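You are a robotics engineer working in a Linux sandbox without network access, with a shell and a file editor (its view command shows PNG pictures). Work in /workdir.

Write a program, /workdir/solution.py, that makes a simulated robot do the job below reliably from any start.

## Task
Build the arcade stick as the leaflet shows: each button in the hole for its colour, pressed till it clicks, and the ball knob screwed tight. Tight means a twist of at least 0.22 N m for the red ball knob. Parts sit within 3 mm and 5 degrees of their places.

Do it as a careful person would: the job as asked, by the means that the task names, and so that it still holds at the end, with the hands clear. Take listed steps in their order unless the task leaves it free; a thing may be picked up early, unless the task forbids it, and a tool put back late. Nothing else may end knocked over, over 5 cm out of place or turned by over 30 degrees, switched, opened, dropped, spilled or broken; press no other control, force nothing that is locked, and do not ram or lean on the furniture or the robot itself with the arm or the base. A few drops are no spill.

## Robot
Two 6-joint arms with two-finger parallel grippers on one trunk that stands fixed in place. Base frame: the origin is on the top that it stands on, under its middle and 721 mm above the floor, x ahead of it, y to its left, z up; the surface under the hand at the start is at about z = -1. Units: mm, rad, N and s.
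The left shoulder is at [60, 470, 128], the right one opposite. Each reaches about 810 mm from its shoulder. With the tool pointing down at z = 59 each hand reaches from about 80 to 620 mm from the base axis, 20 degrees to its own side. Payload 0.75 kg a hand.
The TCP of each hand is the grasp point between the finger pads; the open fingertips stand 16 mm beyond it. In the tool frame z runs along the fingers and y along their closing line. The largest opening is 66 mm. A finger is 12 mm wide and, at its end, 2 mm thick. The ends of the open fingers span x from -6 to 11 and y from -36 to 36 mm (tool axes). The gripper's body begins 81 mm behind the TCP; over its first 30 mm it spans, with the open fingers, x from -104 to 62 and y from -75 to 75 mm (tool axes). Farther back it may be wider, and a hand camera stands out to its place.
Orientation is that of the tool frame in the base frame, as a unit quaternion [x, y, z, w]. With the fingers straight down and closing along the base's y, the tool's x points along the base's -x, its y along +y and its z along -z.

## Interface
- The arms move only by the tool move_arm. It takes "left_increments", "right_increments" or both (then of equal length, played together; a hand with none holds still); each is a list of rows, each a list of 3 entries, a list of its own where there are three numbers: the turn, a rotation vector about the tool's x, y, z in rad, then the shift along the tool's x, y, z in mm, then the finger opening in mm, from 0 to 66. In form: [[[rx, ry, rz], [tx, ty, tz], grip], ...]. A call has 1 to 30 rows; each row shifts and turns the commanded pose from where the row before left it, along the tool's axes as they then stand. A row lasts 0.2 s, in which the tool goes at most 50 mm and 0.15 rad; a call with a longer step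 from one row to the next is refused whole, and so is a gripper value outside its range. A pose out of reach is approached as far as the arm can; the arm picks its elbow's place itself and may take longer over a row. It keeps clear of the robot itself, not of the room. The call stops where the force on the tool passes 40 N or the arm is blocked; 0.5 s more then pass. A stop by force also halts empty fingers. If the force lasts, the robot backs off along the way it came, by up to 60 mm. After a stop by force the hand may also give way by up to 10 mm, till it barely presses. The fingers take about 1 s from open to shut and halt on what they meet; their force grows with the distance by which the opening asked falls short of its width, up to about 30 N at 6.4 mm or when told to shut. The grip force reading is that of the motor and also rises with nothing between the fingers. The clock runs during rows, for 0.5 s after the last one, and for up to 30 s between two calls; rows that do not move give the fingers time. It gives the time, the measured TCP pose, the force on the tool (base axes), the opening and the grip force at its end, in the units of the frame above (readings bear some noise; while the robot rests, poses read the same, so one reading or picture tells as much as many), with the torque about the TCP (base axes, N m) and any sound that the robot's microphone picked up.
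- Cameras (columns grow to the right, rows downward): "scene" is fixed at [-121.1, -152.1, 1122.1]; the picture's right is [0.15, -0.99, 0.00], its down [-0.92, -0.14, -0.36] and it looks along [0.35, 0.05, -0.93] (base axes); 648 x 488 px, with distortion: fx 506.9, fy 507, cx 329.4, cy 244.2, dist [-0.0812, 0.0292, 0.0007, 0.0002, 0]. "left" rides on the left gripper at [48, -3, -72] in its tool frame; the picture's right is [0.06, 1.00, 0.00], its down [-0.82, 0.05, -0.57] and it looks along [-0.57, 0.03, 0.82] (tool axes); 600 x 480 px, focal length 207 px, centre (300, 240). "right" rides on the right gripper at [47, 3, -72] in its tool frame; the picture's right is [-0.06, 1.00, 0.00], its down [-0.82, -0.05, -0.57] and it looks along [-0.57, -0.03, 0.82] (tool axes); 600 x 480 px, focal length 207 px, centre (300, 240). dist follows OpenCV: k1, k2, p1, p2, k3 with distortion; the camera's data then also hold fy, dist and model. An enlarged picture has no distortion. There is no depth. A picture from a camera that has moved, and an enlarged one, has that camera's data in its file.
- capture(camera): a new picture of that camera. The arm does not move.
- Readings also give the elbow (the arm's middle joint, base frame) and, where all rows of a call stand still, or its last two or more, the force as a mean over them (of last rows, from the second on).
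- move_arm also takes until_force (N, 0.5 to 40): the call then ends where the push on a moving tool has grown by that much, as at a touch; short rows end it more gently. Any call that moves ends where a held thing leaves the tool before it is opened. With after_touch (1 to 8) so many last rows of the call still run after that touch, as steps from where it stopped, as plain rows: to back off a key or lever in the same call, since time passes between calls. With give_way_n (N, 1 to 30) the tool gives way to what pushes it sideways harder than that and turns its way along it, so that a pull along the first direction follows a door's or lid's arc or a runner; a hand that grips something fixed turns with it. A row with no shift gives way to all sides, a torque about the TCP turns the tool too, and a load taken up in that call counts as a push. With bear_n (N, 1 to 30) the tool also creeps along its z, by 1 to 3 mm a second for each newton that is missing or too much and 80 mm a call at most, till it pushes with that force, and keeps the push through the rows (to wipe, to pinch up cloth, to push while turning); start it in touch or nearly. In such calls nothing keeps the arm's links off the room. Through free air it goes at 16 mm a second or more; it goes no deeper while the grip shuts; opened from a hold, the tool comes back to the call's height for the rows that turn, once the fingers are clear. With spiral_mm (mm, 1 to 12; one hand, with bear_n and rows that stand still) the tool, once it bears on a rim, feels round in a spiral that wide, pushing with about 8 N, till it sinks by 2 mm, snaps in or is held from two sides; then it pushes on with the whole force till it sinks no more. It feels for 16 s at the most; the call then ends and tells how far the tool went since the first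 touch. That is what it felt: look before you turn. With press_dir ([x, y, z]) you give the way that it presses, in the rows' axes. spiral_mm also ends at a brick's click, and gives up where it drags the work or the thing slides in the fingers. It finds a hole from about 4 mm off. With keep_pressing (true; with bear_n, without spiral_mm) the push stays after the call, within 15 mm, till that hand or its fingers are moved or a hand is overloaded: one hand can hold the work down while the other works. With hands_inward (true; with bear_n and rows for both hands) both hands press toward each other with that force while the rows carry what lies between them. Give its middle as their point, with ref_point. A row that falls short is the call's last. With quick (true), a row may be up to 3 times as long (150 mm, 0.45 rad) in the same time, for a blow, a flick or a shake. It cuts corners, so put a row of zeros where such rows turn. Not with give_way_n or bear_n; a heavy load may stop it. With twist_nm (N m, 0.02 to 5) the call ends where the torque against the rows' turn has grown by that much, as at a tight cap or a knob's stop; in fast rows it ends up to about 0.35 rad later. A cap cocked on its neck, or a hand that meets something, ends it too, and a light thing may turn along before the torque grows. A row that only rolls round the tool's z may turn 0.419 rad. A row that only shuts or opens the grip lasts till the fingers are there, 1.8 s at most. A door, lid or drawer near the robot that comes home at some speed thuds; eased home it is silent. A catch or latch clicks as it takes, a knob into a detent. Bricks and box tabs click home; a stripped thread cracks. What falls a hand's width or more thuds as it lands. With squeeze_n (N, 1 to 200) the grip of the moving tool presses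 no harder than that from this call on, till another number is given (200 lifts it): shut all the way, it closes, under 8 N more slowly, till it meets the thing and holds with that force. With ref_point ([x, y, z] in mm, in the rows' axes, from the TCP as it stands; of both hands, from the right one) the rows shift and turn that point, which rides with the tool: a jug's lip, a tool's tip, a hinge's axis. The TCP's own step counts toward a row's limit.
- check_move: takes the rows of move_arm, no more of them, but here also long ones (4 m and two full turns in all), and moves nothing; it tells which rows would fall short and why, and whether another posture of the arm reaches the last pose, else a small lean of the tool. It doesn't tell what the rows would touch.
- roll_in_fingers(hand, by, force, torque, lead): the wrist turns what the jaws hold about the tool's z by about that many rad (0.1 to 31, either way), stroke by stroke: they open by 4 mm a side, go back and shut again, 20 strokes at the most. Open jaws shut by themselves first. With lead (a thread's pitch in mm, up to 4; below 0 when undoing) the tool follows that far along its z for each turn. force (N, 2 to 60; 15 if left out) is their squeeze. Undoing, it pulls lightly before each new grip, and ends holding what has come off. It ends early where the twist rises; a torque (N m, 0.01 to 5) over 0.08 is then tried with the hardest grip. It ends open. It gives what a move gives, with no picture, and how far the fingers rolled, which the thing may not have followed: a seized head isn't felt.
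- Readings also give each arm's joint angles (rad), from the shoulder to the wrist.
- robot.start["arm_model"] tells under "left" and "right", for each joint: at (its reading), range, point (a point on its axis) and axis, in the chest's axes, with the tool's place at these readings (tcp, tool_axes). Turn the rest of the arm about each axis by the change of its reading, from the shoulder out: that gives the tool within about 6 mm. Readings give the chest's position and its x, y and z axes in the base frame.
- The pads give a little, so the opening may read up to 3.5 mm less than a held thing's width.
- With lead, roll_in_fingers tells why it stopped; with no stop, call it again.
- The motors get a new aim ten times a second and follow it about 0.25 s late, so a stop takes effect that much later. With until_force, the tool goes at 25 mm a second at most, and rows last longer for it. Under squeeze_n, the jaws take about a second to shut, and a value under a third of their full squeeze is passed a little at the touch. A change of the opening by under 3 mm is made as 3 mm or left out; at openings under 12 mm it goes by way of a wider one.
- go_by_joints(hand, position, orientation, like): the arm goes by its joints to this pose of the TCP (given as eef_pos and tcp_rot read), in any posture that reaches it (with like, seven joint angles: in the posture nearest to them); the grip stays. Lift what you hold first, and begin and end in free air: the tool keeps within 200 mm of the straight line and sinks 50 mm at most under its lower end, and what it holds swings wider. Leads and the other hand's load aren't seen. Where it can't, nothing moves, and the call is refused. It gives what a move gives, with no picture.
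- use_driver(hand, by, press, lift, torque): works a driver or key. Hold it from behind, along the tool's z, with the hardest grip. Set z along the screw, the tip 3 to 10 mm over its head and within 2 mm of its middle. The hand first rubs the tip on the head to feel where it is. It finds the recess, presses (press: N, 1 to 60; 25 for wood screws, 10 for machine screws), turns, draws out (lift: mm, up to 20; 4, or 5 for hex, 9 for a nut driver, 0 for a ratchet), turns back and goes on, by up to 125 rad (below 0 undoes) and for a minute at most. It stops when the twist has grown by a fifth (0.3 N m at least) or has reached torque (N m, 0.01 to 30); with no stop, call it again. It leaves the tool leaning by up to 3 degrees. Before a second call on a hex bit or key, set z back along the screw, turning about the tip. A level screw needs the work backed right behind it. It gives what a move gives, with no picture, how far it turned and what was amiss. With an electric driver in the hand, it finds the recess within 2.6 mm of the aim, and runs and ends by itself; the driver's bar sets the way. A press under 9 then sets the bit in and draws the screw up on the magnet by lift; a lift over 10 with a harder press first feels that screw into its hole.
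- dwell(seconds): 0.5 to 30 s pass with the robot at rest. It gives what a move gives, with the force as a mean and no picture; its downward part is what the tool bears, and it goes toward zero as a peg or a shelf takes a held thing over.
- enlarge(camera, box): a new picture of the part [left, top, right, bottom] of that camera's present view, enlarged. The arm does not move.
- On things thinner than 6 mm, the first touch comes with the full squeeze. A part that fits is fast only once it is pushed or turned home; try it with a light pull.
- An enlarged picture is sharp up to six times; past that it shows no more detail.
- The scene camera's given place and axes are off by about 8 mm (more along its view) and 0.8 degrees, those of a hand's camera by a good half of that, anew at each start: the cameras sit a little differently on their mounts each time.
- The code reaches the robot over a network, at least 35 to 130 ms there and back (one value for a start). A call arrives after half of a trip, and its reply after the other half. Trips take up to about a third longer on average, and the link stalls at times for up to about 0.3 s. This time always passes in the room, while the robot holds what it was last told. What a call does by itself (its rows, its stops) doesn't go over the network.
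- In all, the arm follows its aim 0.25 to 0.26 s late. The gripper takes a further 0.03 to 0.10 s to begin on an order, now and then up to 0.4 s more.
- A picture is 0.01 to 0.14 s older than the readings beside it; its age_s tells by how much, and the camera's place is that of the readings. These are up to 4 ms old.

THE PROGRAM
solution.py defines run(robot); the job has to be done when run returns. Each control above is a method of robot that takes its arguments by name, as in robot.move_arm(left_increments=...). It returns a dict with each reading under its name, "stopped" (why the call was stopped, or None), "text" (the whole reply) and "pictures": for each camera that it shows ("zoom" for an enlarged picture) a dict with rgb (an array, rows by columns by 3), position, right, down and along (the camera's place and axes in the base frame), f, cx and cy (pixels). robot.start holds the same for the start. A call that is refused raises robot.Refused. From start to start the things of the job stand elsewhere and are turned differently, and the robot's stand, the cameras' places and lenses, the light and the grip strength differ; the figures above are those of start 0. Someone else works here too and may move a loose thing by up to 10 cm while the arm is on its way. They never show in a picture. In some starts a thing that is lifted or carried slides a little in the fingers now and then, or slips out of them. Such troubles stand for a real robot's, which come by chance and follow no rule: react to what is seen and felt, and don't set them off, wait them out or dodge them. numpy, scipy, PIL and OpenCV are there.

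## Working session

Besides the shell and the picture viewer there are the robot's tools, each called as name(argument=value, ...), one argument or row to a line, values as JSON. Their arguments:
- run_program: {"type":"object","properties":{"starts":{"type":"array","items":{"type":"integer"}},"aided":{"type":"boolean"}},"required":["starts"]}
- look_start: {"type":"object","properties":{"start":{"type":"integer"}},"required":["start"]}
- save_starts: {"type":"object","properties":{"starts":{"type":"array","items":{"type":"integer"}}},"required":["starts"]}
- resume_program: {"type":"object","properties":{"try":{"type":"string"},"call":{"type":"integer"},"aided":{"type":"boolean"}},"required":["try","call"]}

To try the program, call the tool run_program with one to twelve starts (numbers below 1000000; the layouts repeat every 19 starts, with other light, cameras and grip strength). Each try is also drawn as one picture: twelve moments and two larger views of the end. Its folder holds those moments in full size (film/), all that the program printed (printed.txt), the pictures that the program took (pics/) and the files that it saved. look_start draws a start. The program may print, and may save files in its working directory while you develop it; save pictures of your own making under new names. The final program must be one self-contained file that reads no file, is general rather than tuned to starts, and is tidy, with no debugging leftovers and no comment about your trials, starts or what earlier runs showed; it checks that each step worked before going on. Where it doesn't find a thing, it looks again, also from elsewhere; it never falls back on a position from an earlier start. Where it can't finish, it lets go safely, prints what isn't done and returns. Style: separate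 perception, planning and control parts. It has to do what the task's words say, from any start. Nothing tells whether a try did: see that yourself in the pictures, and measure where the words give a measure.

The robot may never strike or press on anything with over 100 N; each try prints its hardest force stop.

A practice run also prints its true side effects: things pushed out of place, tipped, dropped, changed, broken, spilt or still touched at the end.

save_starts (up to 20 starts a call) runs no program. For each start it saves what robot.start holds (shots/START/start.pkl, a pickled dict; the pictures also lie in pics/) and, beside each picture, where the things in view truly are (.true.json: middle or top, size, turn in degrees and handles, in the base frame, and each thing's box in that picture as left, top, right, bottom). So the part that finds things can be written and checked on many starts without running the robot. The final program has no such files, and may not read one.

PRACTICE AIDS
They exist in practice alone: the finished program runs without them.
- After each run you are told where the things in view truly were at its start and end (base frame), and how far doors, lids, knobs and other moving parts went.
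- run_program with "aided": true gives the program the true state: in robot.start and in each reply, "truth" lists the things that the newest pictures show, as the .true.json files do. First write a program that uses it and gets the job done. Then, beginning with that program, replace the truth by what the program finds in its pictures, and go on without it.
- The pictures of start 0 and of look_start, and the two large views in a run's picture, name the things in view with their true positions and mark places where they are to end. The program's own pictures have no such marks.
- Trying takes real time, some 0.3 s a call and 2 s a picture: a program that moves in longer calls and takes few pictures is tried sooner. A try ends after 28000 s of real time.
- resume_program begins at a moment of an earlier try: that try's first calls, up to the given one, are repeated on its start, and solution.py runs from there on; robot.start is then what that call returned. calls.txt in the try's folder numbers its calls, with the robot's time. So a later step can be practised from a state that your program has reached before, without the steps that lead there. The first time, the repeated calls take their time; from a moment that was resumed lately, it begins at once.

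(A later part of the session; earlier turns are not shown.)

```bash
cd /workdir/dev && cat src/50_job.py
```

```text
# ======================================================================================
# The job
# ======================================================================================

GENTLE_SQUEEZE = 14  # N; the pads slip on the ball well before it is tight
FULL_SQUEEZE = 200
TIGHT = 0.36         # N m beyond the free-running twist, with room over the 0.22 asked for
NUDGES = [(0, 0), (0, 0), (0.9, 0), (-0.9, 0), (0, 0.9), (0, -0.9)]


@dataclass
class Load:
    """A part in a hand: its pose in the tool frame, and where it was taken from."""

    kind: Kind
    hold: np.ndarray
    source: np.ndarray

    @property
    def foot(self):
        return self.hold[:3, 3]


class Job:
    """Looks, takes and fits, one step of the leaflet after the other."""

    def __init__(self, robot):
        self.arms = {side: Arm(robot, side) for side in ("left", "right")}
        self.active = self.arms["right"]
        self.scene = None
        self.steps = leaflet(1.0)
        self.done = []

    @property
    def clicked(self):
        return any(arm.snapped for arm in self.arms.values())

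    def nearest_arms(self, point):
        return sorted(self.arms.values(), key=lambda arm: norm(arm.chain.shoulder[:2] - point[:2]))

    # ---------------------------------------------------------------- getting ready

    def prepare(self):
        for arm in self.arms.values():
            arm.rebase()
        found = {arm: self.calibrate(arm) for arm in (self.arms["right"], self.arms["left"])}
        first, second = found.values()
        scale = (first.scale + second.scale) / 2
        for arm, result in found.items():
            if apart(first.case, second.case) > 15:
                self.scene = Scene(result.case, scale)
                self.find_case(arm)
                result.case = self.scene.case
        self.scene = Scene(self.join_frames(found), scale)
        self.steps = leaflet(scale)

    def park(self, arm):
        goal = pointing_down((250, arm.outward * 380, 210), -arm.outward * 0.6)
        if norm((arm.pose - goal)[:3, 3]) > 30:
            arm.move(within_reach(arm, at_height(arm.pose, max(arm.pose[2, 3], 170))), goal)

    def make_way_for(self, arm):
        for other in self.arms.values():
            if other is not arm:
                self.park(other)
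        self.active = arm

    def calibrate(self, arm):
        """Finds the camera's mount from the fingers, then the joints' errors from the case."""
        self.make_way_for(arm)
        for x, y in ((280, 0), (370, 0), (200, 0), (280, 100), (280, -100)):
            goal = looking_at(arm, np.array([x, y, CASE_HEIGHT]), 280, 0)
            if goal is None:
                continue
            arm.move(goal)
            views = []
            for opening in (8, 36, 64):
                arm.open_to(opening)
                views.append(arm.look([120, 130, 480, 418], fingers=True))
            fingers = fit_fingers(views, arm.mount)
            if fingers.support < 0.6:
                continue
            arm.mount = inverse(fingers.pose)
            sightings = self.sight_case(arm)
            if len(sightings) < 6:
                continue
            result = calibrate(arm.chain, fingers, sightings)
            if np.median(result.misfit) < 3:
                arm.offsets, arm.mount = result.offsets, result.mount
                return result
        raise Setback("the case was not found")

    def sight_case(self, arm):
        """Looks at the case from where the hand is and from seven other postures."""
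        sightings, case, stay = [], None, 0
        for posture in (None, (290, 0, 0.45), (210, -0.9, 0.25), (200, 0, 0), (330, 0.2, 0.7),
                        (190, 0, 0.45), (200, 1.05, 0.25), (190, 1.7, -0.1)):
            if posture:
                distance, turn, lean = posture
                middle = np.r_[case[:2, 3], CASE_HEIGHT]
                goal = looking_at(arm, middle, distance,
                                  radial_heading(arm, middle) + arm.outward * turn, lean)
                if goal is None:
                    continue
                arm.move(within_reach(arm, at_height(goal, max(goal[2, 3], 150))), pause=2)
            view = arm.look()
            fit = find_case_freely(view)
            if fit is None and case is None:
                break
            if fit:
                stay += case is not None and apart(case, fit.pose) > 28
                if case is None:
                    arm.balance = arm.balance * plate_balance(view, fit.pose)
                case = fit.pose
                sightings.append((view.joints, inverse(view.pose) @ case, stay))
        return sightings

    @staticmethod
    def join_frames(found):
        """Turns each arm's frame about its waist so that both have the case at one place."""
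        swings = [np.cross(arm.chain.axes[0], result.case[:3, 3] - arm.chain.shoulder)[:2]
                  for arm, result in found.items()]
        first, second = (result.case for result in found.values())
        turns = np.linalg.lstsq(np.c_[swings[0], -swings[1]], (second - first)[:2, 3], rcond=0.1)[0]
        for arm, turn in zip(found, turns):
            arm.offsets[0] += turn
        waist = frame(arm.chain.shoulder)
        case = waist @ frame(turn=arm.chain.axes[0] * turn) @ inverse(waist) @ second
        return at_height(case, (first + second)[2, 3] / 2)

    # ---------------------------------------------------------------- looking

    @staticmethod
    def carried(arm):
        return arm.load and Item(arm.load.kind, arm.pose @ arm.load.hold)

    def travel(self, arm, goal, grip=None):
        self.make_way_for(arm)
        arm.move(*route(arm, self.scene, goal, self.carried(arm)), pause=2, grip=grip)

    def look_past_load(self, arm, box=None):
        view = arm.look(box)
        if arm.load:
            view.hide(self.carried(arm).hull())
        return view

    def survey(self, place, distance=310, fallen=False):
        """Looks down on a place and notes anew what loose parts are there."""
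        target = np.array([*place[:2], self.scene.board])
        arm = self.nearest_arms(target)[0]
        goal = looking_at(arm, target, distance, -arm.outward * 1.5, ahead=0.08)
        if goal is None:
            return
        self.travel(arm, goal, None if arm.load else WIDEST)
        kinds = list(dict.fromkeys(step.kind for step in self.steps if step not in self.scene.fitted))
        seen = find_parts(self.look_past_load(arm, [100, 0, 500, 320]), self.scene, kinds, fallen)
        elsewhere = [item for item in self.scene.loose if norm((item.middle - target)[:2]) > 70]
        self.scene.loose = distinct(elsewhere + seen)

    def find(self, kind):
        """A loose part of this kind; if none is known, looks on its board and then all round."""
        board = [(290, 230), (290, 360)]
        bench = [(290, 70), (370, 280), (180, 260), (290, 450), (420, 20), (290, -120), (290, -320)]
        for places in [[], board] + [[place] for place in bench]:
            for x, y in places:
                self.survey((x, self.arms[kind.side].outward * y), fallen=places is not board)
            items = [item for item in self.scene.loose if item.kind is kind]
            if items:
                return max(items, key=lambda item: item.merit - abs(item.pose[1, 3]) / 500)
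        raise Setback("it was not found")

    def recheck(self, arm, item):
        """Looks at a loose part from close by and notes where it is."""
        seen = refit_loose(arm.look_closely(item.hull(), 20), self.scene, item)
        if seen.merit < 0.6:
            self.scene.loose.remove(item)
            raise Setback("it is not where it was seen")
        item.pose, item.merit = seen.pose, seen.merit

    def check_load(self, arm):
        """Looks at the part in the hand and notes how it sits."""
        if not self.holds(arm):
            raise Setback("it is not in the fingers")
        view = arm.look_closely(self.carried(arm).hull(), 12)
        seen = refit_held(view, arm.load.kind, arm.pose, arm.load.hold)
        if seen.merit > 0.5:
            arm.load.hold = inverse(arm.pose) @ seen.pose

    @staticmethod
    def holds(arm):
        return arm.opening > 2 * arm.load.kind.shape.radius - 10

    def check_case(self, arm, step):
        """Looks at the case near a step's place; tells whether it is about where it was."""
        fit = refit_case(self.look_past_load(arm), self.scene, self.scene.case)
        if fit:
            place = frame((*step.place, 0))
            self.scene.case = frame((fit.pose @ place)[:3, 3],
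                                    bearing(fit.pose[:, 0]) * UP) @ inverse(place)
        return fit is not None

    def find_case(self, arm):
        """Looks for the case after it has been moved; a camera behind the bar would see too little."""
        middle = self.scene.case[:3, 3]
        if arm.load and arm.load.kind.role == "rest":
            arm = next(other for other in self.arms.values() if other is not arm)
        for shift in ((0, 0), (90, 0), (-70, 0), (0, 100), (0, -100)):
            goal = looking_at(arm, middle + (*shift, 0), 320, -arm.outward * 0.2, ahead=0.04)
            if goal is None:
                continue
            self.travel(arm, goal)
            fit = find_case_again(self.look_past_load(arm), self.scene)
            if fit:
                self.scene.case = frame(fit.pose[:3, 3], bearing(fit.pose[:, 0]) * UP)
                return
        raise Setback("the case was not found")

    def check_fitted(self, arm, step):
        """Looks at a part that has been put on; gives how far it stands over its seat."""
        seat = Item(step.kind, self.scene.place_of(step, step.seat))
        seen = refit_fitted(arm.look_closely(seat.hull(), 16), self.scene, step)
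        if seen.merit < 0.35 or apart(seen.pose, seat.pose) > 3:
            return None
        return (seen.hull() - seat.hull())[:, 2].max()

    # ---------------------------------------------------------------- taking

    def take(self, item, grip):
        arm, kind, hold = grip.arm, item.kind, hold_for(item.kind, grip.lean)

        def tool():
            return tool_for(item.pose[:3, 3], aligned(kind, item.pose, grip.heading), hold)

        arm.rebase()
        self.travel(arm, raised(tool(), HOVER), 2 * kind.shape.radius + 14)
        self.recheck(arm, item)
        arm.approach(tool(), carry(hold, kind.waist * UP), 0.7 if kind.role == "ball" else 1.5)
        arm.open_to(0, squeeze_n=GENTLE_SQUEEZE if kind.role == "ball" else FULL_SQUEEZE)
        self.scene.loose.remove(item)
        if not -8 < arm.opening - 2 * kind.shape.radius < 2:
            raise Setback("the fingers did not close on it")
        arm.load = Load(kind, inverse(arm.pose) @ tool() @ hold, item.pose)
        arm.load.hold[1, 3] = 0
        arm.move(raised(tool(), HOVER), step=12, pause=1)
        self.check_load(arm)

    @staticmethod
    def let_go(arm, rise=HOVER):
        load, arm.load = arm.load, None
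        arm.relax()
        arm.open_to(2 * load.kind.shape.radius + 7)
        arm.move(raised(arm.pose, 14), within_reach(arm, raised(arm.pose, rise)), step=14, pause=1)

    def put_down(self, arm, spot):
        load = arm.load
        heading = place_heading(arm, self.scene, load.kind, spot, load.hold, OFFER)
        if heading is None:
            raise Setback("there is no room to put it down")
        self.travel(arm, raised(tool_for(spot[:3, 3], heading, load.hold), OFFER))
        self.check_load(arm)
        arm.approach(raised(tool_for(spot[:3, 3], heading, load.hold), 4), load.foot, 2)
        arm.lower(raised(tool_for(spot[:3, 3], heading, load.hold), -1), load.foot)
        self.scene.loose.append(Item(load.kind, frame((*carry(arm.pose, load.foot)[:2], spot[2, 3]),
                                                      heading * UP)))
        self.let_go(arm)

    def fetch(self, step):
        """Gets the step's part into a hand that reaches its place, by way of the plate if need be."""
        for _ in range(4):
            arm = self.active
            if arm.load:
                if fitting_heading(arm, self.scene, step, arm.load.hold) is not None:
                    return arm
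                self.put_down(arm, free_spot(self.arms.values(), self.scene, self.carried(arm)))
            item = self.find(step.kind)
            grip = plan_take(self.nearest_arms(item.middle), self.scene, item, step)
            if grip is None:
                break
            self.take(item, grip)
        raise Setback("it is out of reach")

    # ---------------------------------------------------------------- putting on

    def tool_at(self, step, height, heading, hold):
        """The tool's pose with the held part's foot at a height over the step's place."""
        place = self.scene.place_of(step, height)
        return tool_for(place[:3, 3], aligned(step.kind, place, heading), hold)

    def offer(self, arm, step):
        """Brings the held part over its place and looks at both; gives the hand's heading."""
        for _ in range(3):
            heading = fitting_heading(arm, self.scene, step, arm.load.hold)
            if heading is None:
                raise Setback("its place is out of reach")
            self.travel(arm, self.tool_at(step, step.entry + OFFER, heading, arm.load.hold))
            self.check_load(arm)
            if self.check_case(arm, step):
                return heading
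            self.find_case(arm)
        raise Setback("the case was not found")

    def enter(self, arm, step, entry):
        """Starts the held part into its hole or onto its pin; tells whether it went."""
        role, foot = step.kind.role, arm.load.foot
        arm.approach(raised(entry, 2.5), foot, 1.3 if role in ("washer", "sleeve") else 0.8)
        if role != "ball":
            return arm.lower(raised(entry, -5), foot, 8)
        arm.step_down(4.5 - arm.miss(entry, foot)[2], entry, foot, gain=0.5)
        self.check_load(arm)
        return (self.carried(arm).pose - self.scene.place_of(step, step.entry))[2, 3] < -1.7

    def put_on(self, step):
        role = step.kind.role
        for nudge in NUDGES:
            arm = self.fetch(step)
            heading = self.offer(arm, step)
            entry = self.tool_at(step, step.entry, heading, arm.load.hold)
            if self.enter(arm, step, frame((*nudge, 0)) @ entry):
                break
            if role == "ball":
                # A push rolls the ball in the fingers; on its flat it stands up straight again.
                self.put_down(arm, free_spot([arm], self.scene, self.carried(arm)))
        else:
            raise Setback("it does not go in")
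        seat, foot = self.tool_at(step, step.seat, heading, arm.load.hold), arm.load.foot
        if role in ("button", "rest"):
            arm.step_down(max(-arm.miss(seat, foot)[2], 1), seat, foot, gain=0)
            arm.press(22 if role == "button" else 12, foot)
        elif role != "ball":
            arm.lower(raised(seat, 3 - min(step.kind.tips, 0)), foot, 8)
        self.scene.fitted.append(step)
        self.let_go(arm)

    # ---------------------------------------------------------------- making fast

    def visit(self, step, opening):
        """Brings an empty hand over a part that has been put on; gives its grip and the part's rise."""
        for _ in range(2):
            grip = plan_visit(self.nearest_arms(self.scene.place_of(step, 0)[:3, 3]), self.scene, step)
            if grip is None:
                raise Setback("its place is out of reach")
            hold = hold_for(step.kind, grip.lean)
            self.travel(grip.arm, self.tool_at(step, max(step.seat + HOVER, step.entry + 8),
                                               grip.heading, hold), opening)
            rise = self.check_fitted(grip.arm, step) if self.check_case(grip.arm, step) else None
            if rise is not None:
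                return grip, rise
            self.find_case(grip.arm)
        self.scene.fitted.remove(step)
        raise Setback("it is not in its place")

    def press_home(self, step):
        """Presses on the top of a part with the fingertips; gives how far it then stands proud."""
        kind = step.kind
        grip, rise = self.visit(step, WIDEST)
        arm = grip.arm
        touch = self.tool_at(step, step.seat + rise + kind.shape.height - kind.tips, grip.heading,
                             hold_for(kind, grip.lean))
        arm.open_to(6 if kind.role in ("button", "rest") else kind.shape.radius + 3.5)
        arm.approach(raised(touch, 4), FINGERTIP, 2)
        arm.lower(raised(touch, -rise - 1), FINGERTIP)
        arm.press(33 if kind.role in ("button", "rest") else 12)
        arm.relax()
        arm.move(raised(touch, 22), step=11)
        arm.open_to(2 * kind.shape.radius + 14)
        return self.check_fitted(arm, step)

    def seat(self, step):
        """Makes sure that a pushed part is home: a button by its click, the others by a look."""
        if step.kind.role == "button":
            if not self.clicked:
                rise = self.press_home(step)
                if not self.clicked and (rise is None or rise > 0.6):
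                    raise Setback("it has not clicked")
        elif self.visit(step, WIDEST)[1] > 1.5:
            rise = self.press_home(step)
            if rise is None or rise > 2.5:
                raise Setback("it is not down on its seat")

    def screw(self, step):
        """Runs the ball down its thread with a gentle grip, then tightens it with a hard one."""
        kind, centre = step.kind, np.zeros(3)
        opening = 2 * kind.shape.radius + 14
        grip, rise = self.visit(step, opening)
        arm, running = grip.arm, []
        for _ in range(22):
            arm.spin(arm.joints[5] - 2.45)
            middle = self.scene.place_of(step, step.seat + rise + kind.waist)[:3, 3]
            arm.approach(pointing_down(middle, bearing(-arm.pose[:, 0])), centre, 1.5)
            arm.open_to(0, squeeze_n=GENTLE_SQUEEZE)
            if rise > 3.3:
                arm.press(7, centre)
            running.append(arm.spin(4.0))
            tight = rise < 2.5 and self.tighten(arm, np.clip(np.median(running), 0, 0.12))
            arm.relax()
            arm.open_to(opening)
            arm.move(pointing_down(middle + 13 * UP, bearing(-arm.pose[:, 0])), pause=1)
            rise = self.check_fitted(arm, step)
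            if rise is None:
                raise Setback("it is not on the shaft")
            if tight:
                return
        raise Setback("it does not get tight")

    @staticmethod
    def tighten(arm, free):
        """Turns on in small steps while the twist rises; tells whether the ball got tight."""
        arm.open_to(0, squeeze_n=FULL_SQUEEZE)
        most = 0.0
        for count in range(13):
            most = max(most, arm.spin(0.07) - free)
            if most > TIGHT or (count >= 2 and most < 0.12):
                break
        return most > TIGHT

    # ---------------------------------------------------------------- the whole

    def regroup(self):
        """After a setback: frees the hand and looks at what is under it."""
        arm = self.active
        place = arm.pose[:3, 3]
        arm.rebase()
        arm.open_to(arm.grip)
        if arm.load and not self.holds(arm):
            arm.load = None
        if not arm.load:
            arm.open_to(arm.opening + 7)
            self.survey(place, 250, fallen=True)

    def fit(self, step):
        """Does one step, in several attempts if need be."""
        for arm in self.arms.values():
            arm.sounds = ""
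        for attempt in range(8):
            try:
                if attempt:
                    self.regroup()
                if step not in self.scene.fitted:
                    self.put_on(step)
                return self.screw(step) if step.kind.role == "ball" else self.seat(step)
            except Setback as setback:
                print(f"{step.kind.name}: {setback}")
        raise Setback(f"gave up on the {step.kind.name}")

    def work(self):
        for step in self.steps[len(self.done):]:
            self.fit(step)
            self.done.append(step)

    def put_back(self, arm):
        if arm.load:
            self.put_down(arm, arm.load.source)

    def stand_clear(self, arm):
        if arm.load:
            self.let_go(arm)
        else:
            arm.open_to(arm.opening + 7)
        self.park(arm)

    def withdraw(self):
        """Puts back what is still held and takes both hands clear."""
        arms = sorted(self.arms.values(), key=lambda arm: arm is not self.active)
        for arm, action in itertools.product(arms, (self.put_back, self.stand_clear)):
            try:
                action(arm)
            except Setback as setback:
                print(f"withdrawing: {setback}")


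def run(robot):
    job = Job(robot)
    try:
        job.prepare()
        job.work()
    except Setback as setback:
        print(f"Stopped: {setback}.")
    job.withdraw()
    left = [step.kind.name for step in job.steps[len(job.done):]]
    print("Not done: " + ", ".join(left) if left else "The arcade stick is built.")
```

```bash
cd /workdir/dev && cat dbg.py build.sh rs lg ed.py drop.py e5.py st.py
```

```text
# ---------------------------------------------------------------- development only
import pickle as _pickle, time as _time, traceback as _tb
np.set_printoptions(precision=2, suppress=True, linewidth=220)
_OUT = [None]; _LOG = [None]
def D(*a):
    print(f'[{len(_LOG[0].calls)-1:4d} {_LOG[0].t:6.1f}]' if _LOG[0] else '', *a, file=_OUT[0], flush=True)
class _Log:
    def __init__(s, robot): s._r = robot; s.start = robot.start; s.Refused = robot.Refused; s.calls = [('start', {}, s.slim(robot.start))]; s.t = 0; s.views = {}; s.notes = []
    def slim(s, r):
        r = dict(r); r['pictures'] = {k: {a: b for a, b in v.items() if a != 'rgb'} for k, v in r.get('pictures', {}).items()}; return r
    def __getattr__(s, n):
        def f(**kw):
            cutoff = n == 'move_arm' and globals().get('_drop', lambda kw: None)(kw)
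            r = getattr(s._r, n)(**kw)
            if cutoff: r['stopped'] = 'TEST DROP'
            s.calls.append((n, kw, s.slim(r))); s.t = r.get('time_s', s.t); return r
        return f
    def save(s): _pickle.dump((s.calls, s.views, s.notes), open('log.pkl', 'wb'))
_look = Arm.look
def _look2(self, *a, **k):
    v = _look(self, *a, **k); v.id = len(_LOG[0].calls) - 1
    _LOG[0].views[v.id] = dict(side=self.side, pose=v.pose, joints=v.joints, opening=v.opening, balance=self.balance, tool=self.pose); return v
Arm.look = _look2

import functools as _ft, io as _io, os as _os
def _hook(owner, name, after=None, before=None):
    g = globals(); f = g[name] if owner is None else getattr(owner, name)
    @_ft.wraps(f)
    def w(*a, **k):
        if before: before(*a, **k)
        r = f(*a, **k)
        if after:
            try: after(r, *a, **k)
            except Exception: D('HOOK', name, _tb.format_exc()[-300:])
        return r
    g.__setitem__(name, w) if owner is None else setattr(owner, name, w)
def _r(x, n=1): return np.round(np.asarray(x, float), n).tolist()
def _note(*a): _LOG[0].notes.append(a)
_JOB = [None]; _STEP = [None]
def _rel(a):
    j, st = _JOB[0], _STEP[0]
    if j is None or st is None: return ''
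    P = carry(a.pose, a.load.hold[:3, 3] if a.load else FINGERTIP) - j.scene.place_of(st, 0)[:3, 3]
    return ('foot ' if a.load else 'tip ') + str(_r(P)) if norm(P[:2]) < 40 else ''
def _snd(a): return {k: v for k, v in a.reply.items() if not k.startswith(('left', 'right', 'chest', 'text', 'pict', 'time', 'truth', 'arm_model', 'stops so')) and v} or ''
class _P(_pickle.Pickler):
    def persistent_id(s, o):
        if o is _LOG[0]: return 'robot'
        if isinstance(o, type) and globals().get(o.__name__) is o and o.__module__ == __name__: return o.__name__
class _U(_pickle.Unpickler):
    def persistent_load(s, p): return _LOG[0] if p == 'robot' else globals()[p]
_BASE = [0]
def _ckpt(job, step):
    _JOB[0], _STEP[0] = job, step; n = _BASE[0] + len(_LOG[0].calls) - 1
    with open(f'ck{n}.pkl', 'wb') as f: _P(f).dump(job)
    D('=== STEP', job.steps.index(step), step.kind.name, 'ck', n); _LOG[0].save()
_hook(Job, 'fit', before=_ckpt)
_hook(Setback, '__init__', before=lambda s, *a: D('SETBACK', *a))
_hook(None, 'fit_fingers', lambda r, v, m: D('fingers', r.shown, r.matched, _r(six(m @ r.pose) * [1, 1, 1, 1e3, 1e3, 1e3])))
_hook(None, 'find_case_freely', lambda r, v: r or D('NO CASE', v.id))
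_hook(None, 'calibrate', lambda k, c, f, S: (D('cal', _r(k.offsets * 1e3), _r(six(k.case), 2), round(k.scale, 4), _r(k.misfit), [int(s[2]) for s in S]), _note('cal', vars(k), S, vars(f))))
_hook(Job, 'prepare', lambda r, j: D('scene', _r(six(j.scene.case), 2), j.scene.scale, [_r(a.offsets[0] * 1e3) for a in j.arms.values()]))
_hook(None, 'find_parts', lambda r, v, sc, *a, **k: (D('parts', v.id, [(i.kind.name.replace(' button', ''), *_r(i.pose[:3, 3], 0), _r(i.merit, 2), *(['FALLEN'] * int(tilt(i.pose) > .3))) for i in r]), _note('parts', v.id, [(i.kind.name, i.pose, i.merit) for i in r], sc.scale, sc.case, len(sc.fitted))))
_hook(None, 'refit_loose', lambda r, v, sc, i: (D('loose', v.id, _r(r.merit, 2), 'd', _r((r.pose - i.pose)[:3, 3]), 'over board', _r(r.pose[2, 3] - sc.board)), _note('loose', v.id, [(i.kind.name, r.pose, r.merit)], sc.scale, sc.case, i.pose)))
def _held(r, v, k, tool, hold):
    h = inverse(tool) @ r.pose; D('held', v.id, _r(r.merit, 2), 'waist', _r(carry(h, k.waist * UP)), 'tilt', _r(np.degrees(h[:2, 2])), 'open', v.opening); _note('held', v.id, [(k.name, r.pose, r.merit)], _JOB[0].scene.scale, tool, hold)
_hook(None, 'refit_held', _held)
_hook(None, 'refit_case', lambda r, v, sc, g, *a: (D('case', v.id, r and (int(r.shown), r.matched, _r(six(inverse(g) @ r.pose) * [1, 1, 1, 1e3, 1e3, 1e3]))), _note('case', v.id, r.pose if r else g, sc.scale, len(sc.fitted), g)))
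_hook(Job, 'take', before=lambda j, i, g: D('take', g.arm.side, _r(i.pose[:3, 3]), 'heading', _r(np.degrees(g.heading)), 'lean', _r(g.lean, 2)))
_hook(Arm, 'move', lambda r, a, *g, **k: _JOB[0] and D('  move', a.side[0], _r(a.pose[:3, 3], 0), 'err', _r((a.pose - g[-1])[:3, 3]), 'F', _r(a.force, 0), _rel(a), _snd(a)))
_hook(Arm, 'step_down', lambda r, a, t, g, p, *b, **k: _JOB[0] and D('  down', _r(t), 'err', _r(-a.miss(g, p)), 'F', _r(a.force, 0), _rel(a), _snd(a)))
_hook(Arm, 'press', lambda r, a, f, *b, **k: D('  press', f, a.snapped, 'F', _r(a.force), _rel(a), _snd(a)))
_hook(Arm, 'relax', lambda r, a: D('  relax F', _r(a.force), _rel(a), _snd(a)))
_hook(Arm, 'open_to', lambda r, a, o, **k: _JOB[0] and D('  open', _r(o), a.opening, a.reply[a.side + '_grasp_force'], _rel(a), _snd(a)))
_hook(Arm, 'spin', lambda r, a, x: D('  spin', _r(x, 2), 'twist', r, 'F', _r(a.force, 0), a.opening, _rel(a), _snd(a)))
def _fitted(r, v, sc, st):
    D('fitted', v.id, _r(r.merit, 2), _r(six(inverse(sc.place_of(st, st.seat)) @ r.pose) * [1, 1, 1, 1e3, 1e3, 1e3])); _note('fitted', v.id, [(st.kind.name, r.pose, r.merit)], sc.scale, sc.case)
_hook(None, 'refit_fitted', _fitted)
_hook(Arm, '_call', lambda r, a, c, **k: r.get('stopped') and D('STOPPED', r['stopped'][:200]))
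_run = run
def run(robot):
    _OUT[0] = open('out.txt', 'w'); r = _LOG[0] = _Log(robot); t = _time.time()
    try:
        if robot.start['time_s'] > 0 and 'RESUME' in globals():
            _BASE[0] = RESUME[1]; job = _JOB[0] = _U(open(f'/workdir/runs/{RESUME[0]}/ck{RESUME[1]}.pkl', 'rb')).load()
            job.steps = leaflet(job.scene.scale); K = {s.kind.name: s.kind for s in job.steps}; job.done = job.steps[:len(job.done)]; job.scene.fitted = job.steps[:len(job.scene.fitted)]
            for i in job.scene.loose: i.kind = K[i.kind.name]
            globals().get('resumed', Job.work)(job); job.withdraw()
        else: _run(r)
    except SystemExit: pass
    except Exception: D(_tb.format_exc()); print(_tb.format_exc()[-700:])
    finally: r.save(); print('calls', len(r.calls), 'sim', r.t, 'real', round(_time.time() - t), 'cpu', round(_time.process_time()))
#!/bin/bash
# build.sh [experiment.py]  -> ../solution.py with logging ; build.sh final -> clean
cd /workdir/dev
cat src/*.py > lib.py
if [ "$1" = final ]; then cp lib.py ../solution.py; else cat lib.py $1 dbg.py > ../solution.py; fi
python3 -c "import ast;ast.parse(open('../solution.py').read())" && wc -l ../solution.py
#!/bin/bash
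echo "RESUME=('$1',$2)" > /workdir/dev/r.py; [ -n "$3" ] && cat /workdir/dev/$3 >> /workdir/dev/r.py; /workdir/dev/build.sh r.py
#!/bin/bash
# lg RUN from to [grep]
d=$(ls -d /workdir/runs/$1* | tail -1)
sed -e "s/{'stops so far[^}]*}//; s/'stops so far': '[^']*',\? \?//; s/\.0\([],]\)/\1/g; s/, /,/g" $d/out.txt | awk -v a=${2:-0} -v b=${3:-99999} '{s=$0; sub(/^\[ */,"",s); n=s+0; if ((n>=a && n<=b) || $0 !~ /^\[/) {sub(/^\[ *[0-9]+ +[0-9.]+\] */,"",$0); print n, $0}}' | grep -E "${4:-.}" | cut -c1-${W:-220}
def sub(f,a,b):
    import glob
    f=glob.glob(f'/workdir/dev/src/{f}*')[0] if f[0].isdigit() else f
    s=open(f).read();assert s.count(a)==1,(f,s.count(a),a);open(f,'w').write(s.replace(a,b))
def cut(f,a,z,b):
    "replaces from marker a up to (not including) marker z (None = end)"
    import glob
    f=glob.glob(f'/workdir/dev/src/{f}*')[0] if f[0].isdigit() else f
    s=open(f).read();assert s.count(a)==1,(f,s.count(a),a);i=s.index(a);j=len(s) if z is None else s.index(z,i+1);open(f,'w').write(s[:i]+b+s[j:])

_PLAN = [None]
def _drop(kw):
    "_PLAN = [calls with load to let pass, share of the rows]"
    j = _JOB[0]
    if not j or not _PLAN[0] or not j.active.load: return
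    rows = kw.get(j.active.side + '_increments')
    if not rows or not any(norm(r[1]) > .01 for r in rows): return
    _PLAN[0][0] -= 1
    if _PLAN[0][0] >= 0: return
    k = min(int(len(rows) * _PLAN[0][1]), len(rows) - 1); _PLAN[0] = None
    del rows[k + 2:]
    for r in rows[k:]: r[2] = float(j.active.opening + 6)
    return True

_PLAN = [None]
def _drop(kw):
    "_PLAN = [calls with load to let pass, share of the rows]"
    j = _JOB[0]
    if not j or not _PLAN[0] or not j.active.load: return
    rows = kw.get(j.active.side + '_increments')
    if not rows or not any(norm(r[1]) > .01 for r in rows): return
    _PLAN[0][0] -= 1
    if _PLAN[0][0] >= 0: return
    k = min(int(len(rows) * _PLAN[0][1]), len(rows) - 1); _PLAN[0] = None
    del rows[k + 2:]
    for r in rows[k:]: r[2] = float(j.active.opening + 6)
    return True
def run(robot):
    job = Job(robot); job.prepare(); rng = np.random.default_rng(int(robot.start['left_eef_pos'][0] * 10))
    for n, step in enumerate(job.steps):
        _ckpt(job, step); ph = rng.choice([0, 1, 1, 2]) if n < 12 else rng.choice([0, 1, 1, 2])
        _PLAN[0] = [[0, .9], [1, rng.uniform(.2, .7)], [1, 1]][ph]
        try:
            arm = job.fetch(step); job.offer(arm, step)
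        except Setback: pass
        try:
            arm = job.active; p = arm.pose[:3, 3]; arm.rebase(); arm.load = None; arm.open_to(66); robot.dwell(seconds=2)
            job.survey(p, 250, fallen=True)
            T = [t for t in robot.calls[-1][2].get('truth', []) if t['name'] == step.kind.name.replace('ball knob', 'stick ball')]
            t = min(T, key=lambda t: norm(np.array(t['centre'])[:2] - p[:2]), default=None)
            D('DROP', step.kind.name, 'phase', ph, 'from', _r(p, 0), 'plate' * int(job.scene.over_plate(p)), t and (_r(np.array(t['centre']) - (*p[:2], job.scene.table), 0), 'tilt', t['tilt']))
        except Setback: pass
    job.withdraw()
from off import *
import re,collections
M=collections.defaultdict(list);H=collections.Counter();tw=[];F=[]
for pat in sys.argv[1:]:
  for d in sorted(glob.glob(f'/workdir/runs/{pat}_*')):
    r=Run(os.path.basename(d))
    for n in r.notes:
        if n[0] in('fitted','loose','held'): M[n[0],n[2][0][0].replace(' button','').replace('large ','')].append(n[2][0][2])
    for c in r.calls:
        if c[2].get('heard'): H[str(c[2]['heard'])]+=1
    t=[float(x) for x in re.findall(r'spin 0.07 twist (\S+)',open(d+'/out.txt').read())]
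    if t: tw.append(max(t))
    F.append(max(norm(c[2][s+'_force']) for c in r.calls for s in('left','right') if s+'_force' in c[2]))
for w in('loose','held','fitted'): print(w,'; '.join(f'{k[1]} {len(v)}: '+'/'.join(f'{x:.2f}' for x in np.percentile(v,[0,10,50])) for k,v in sorted(M.items()) if k[0]==w))
print(H);print('twist',sorted(tw));print('force',np.sort(F).round())
```

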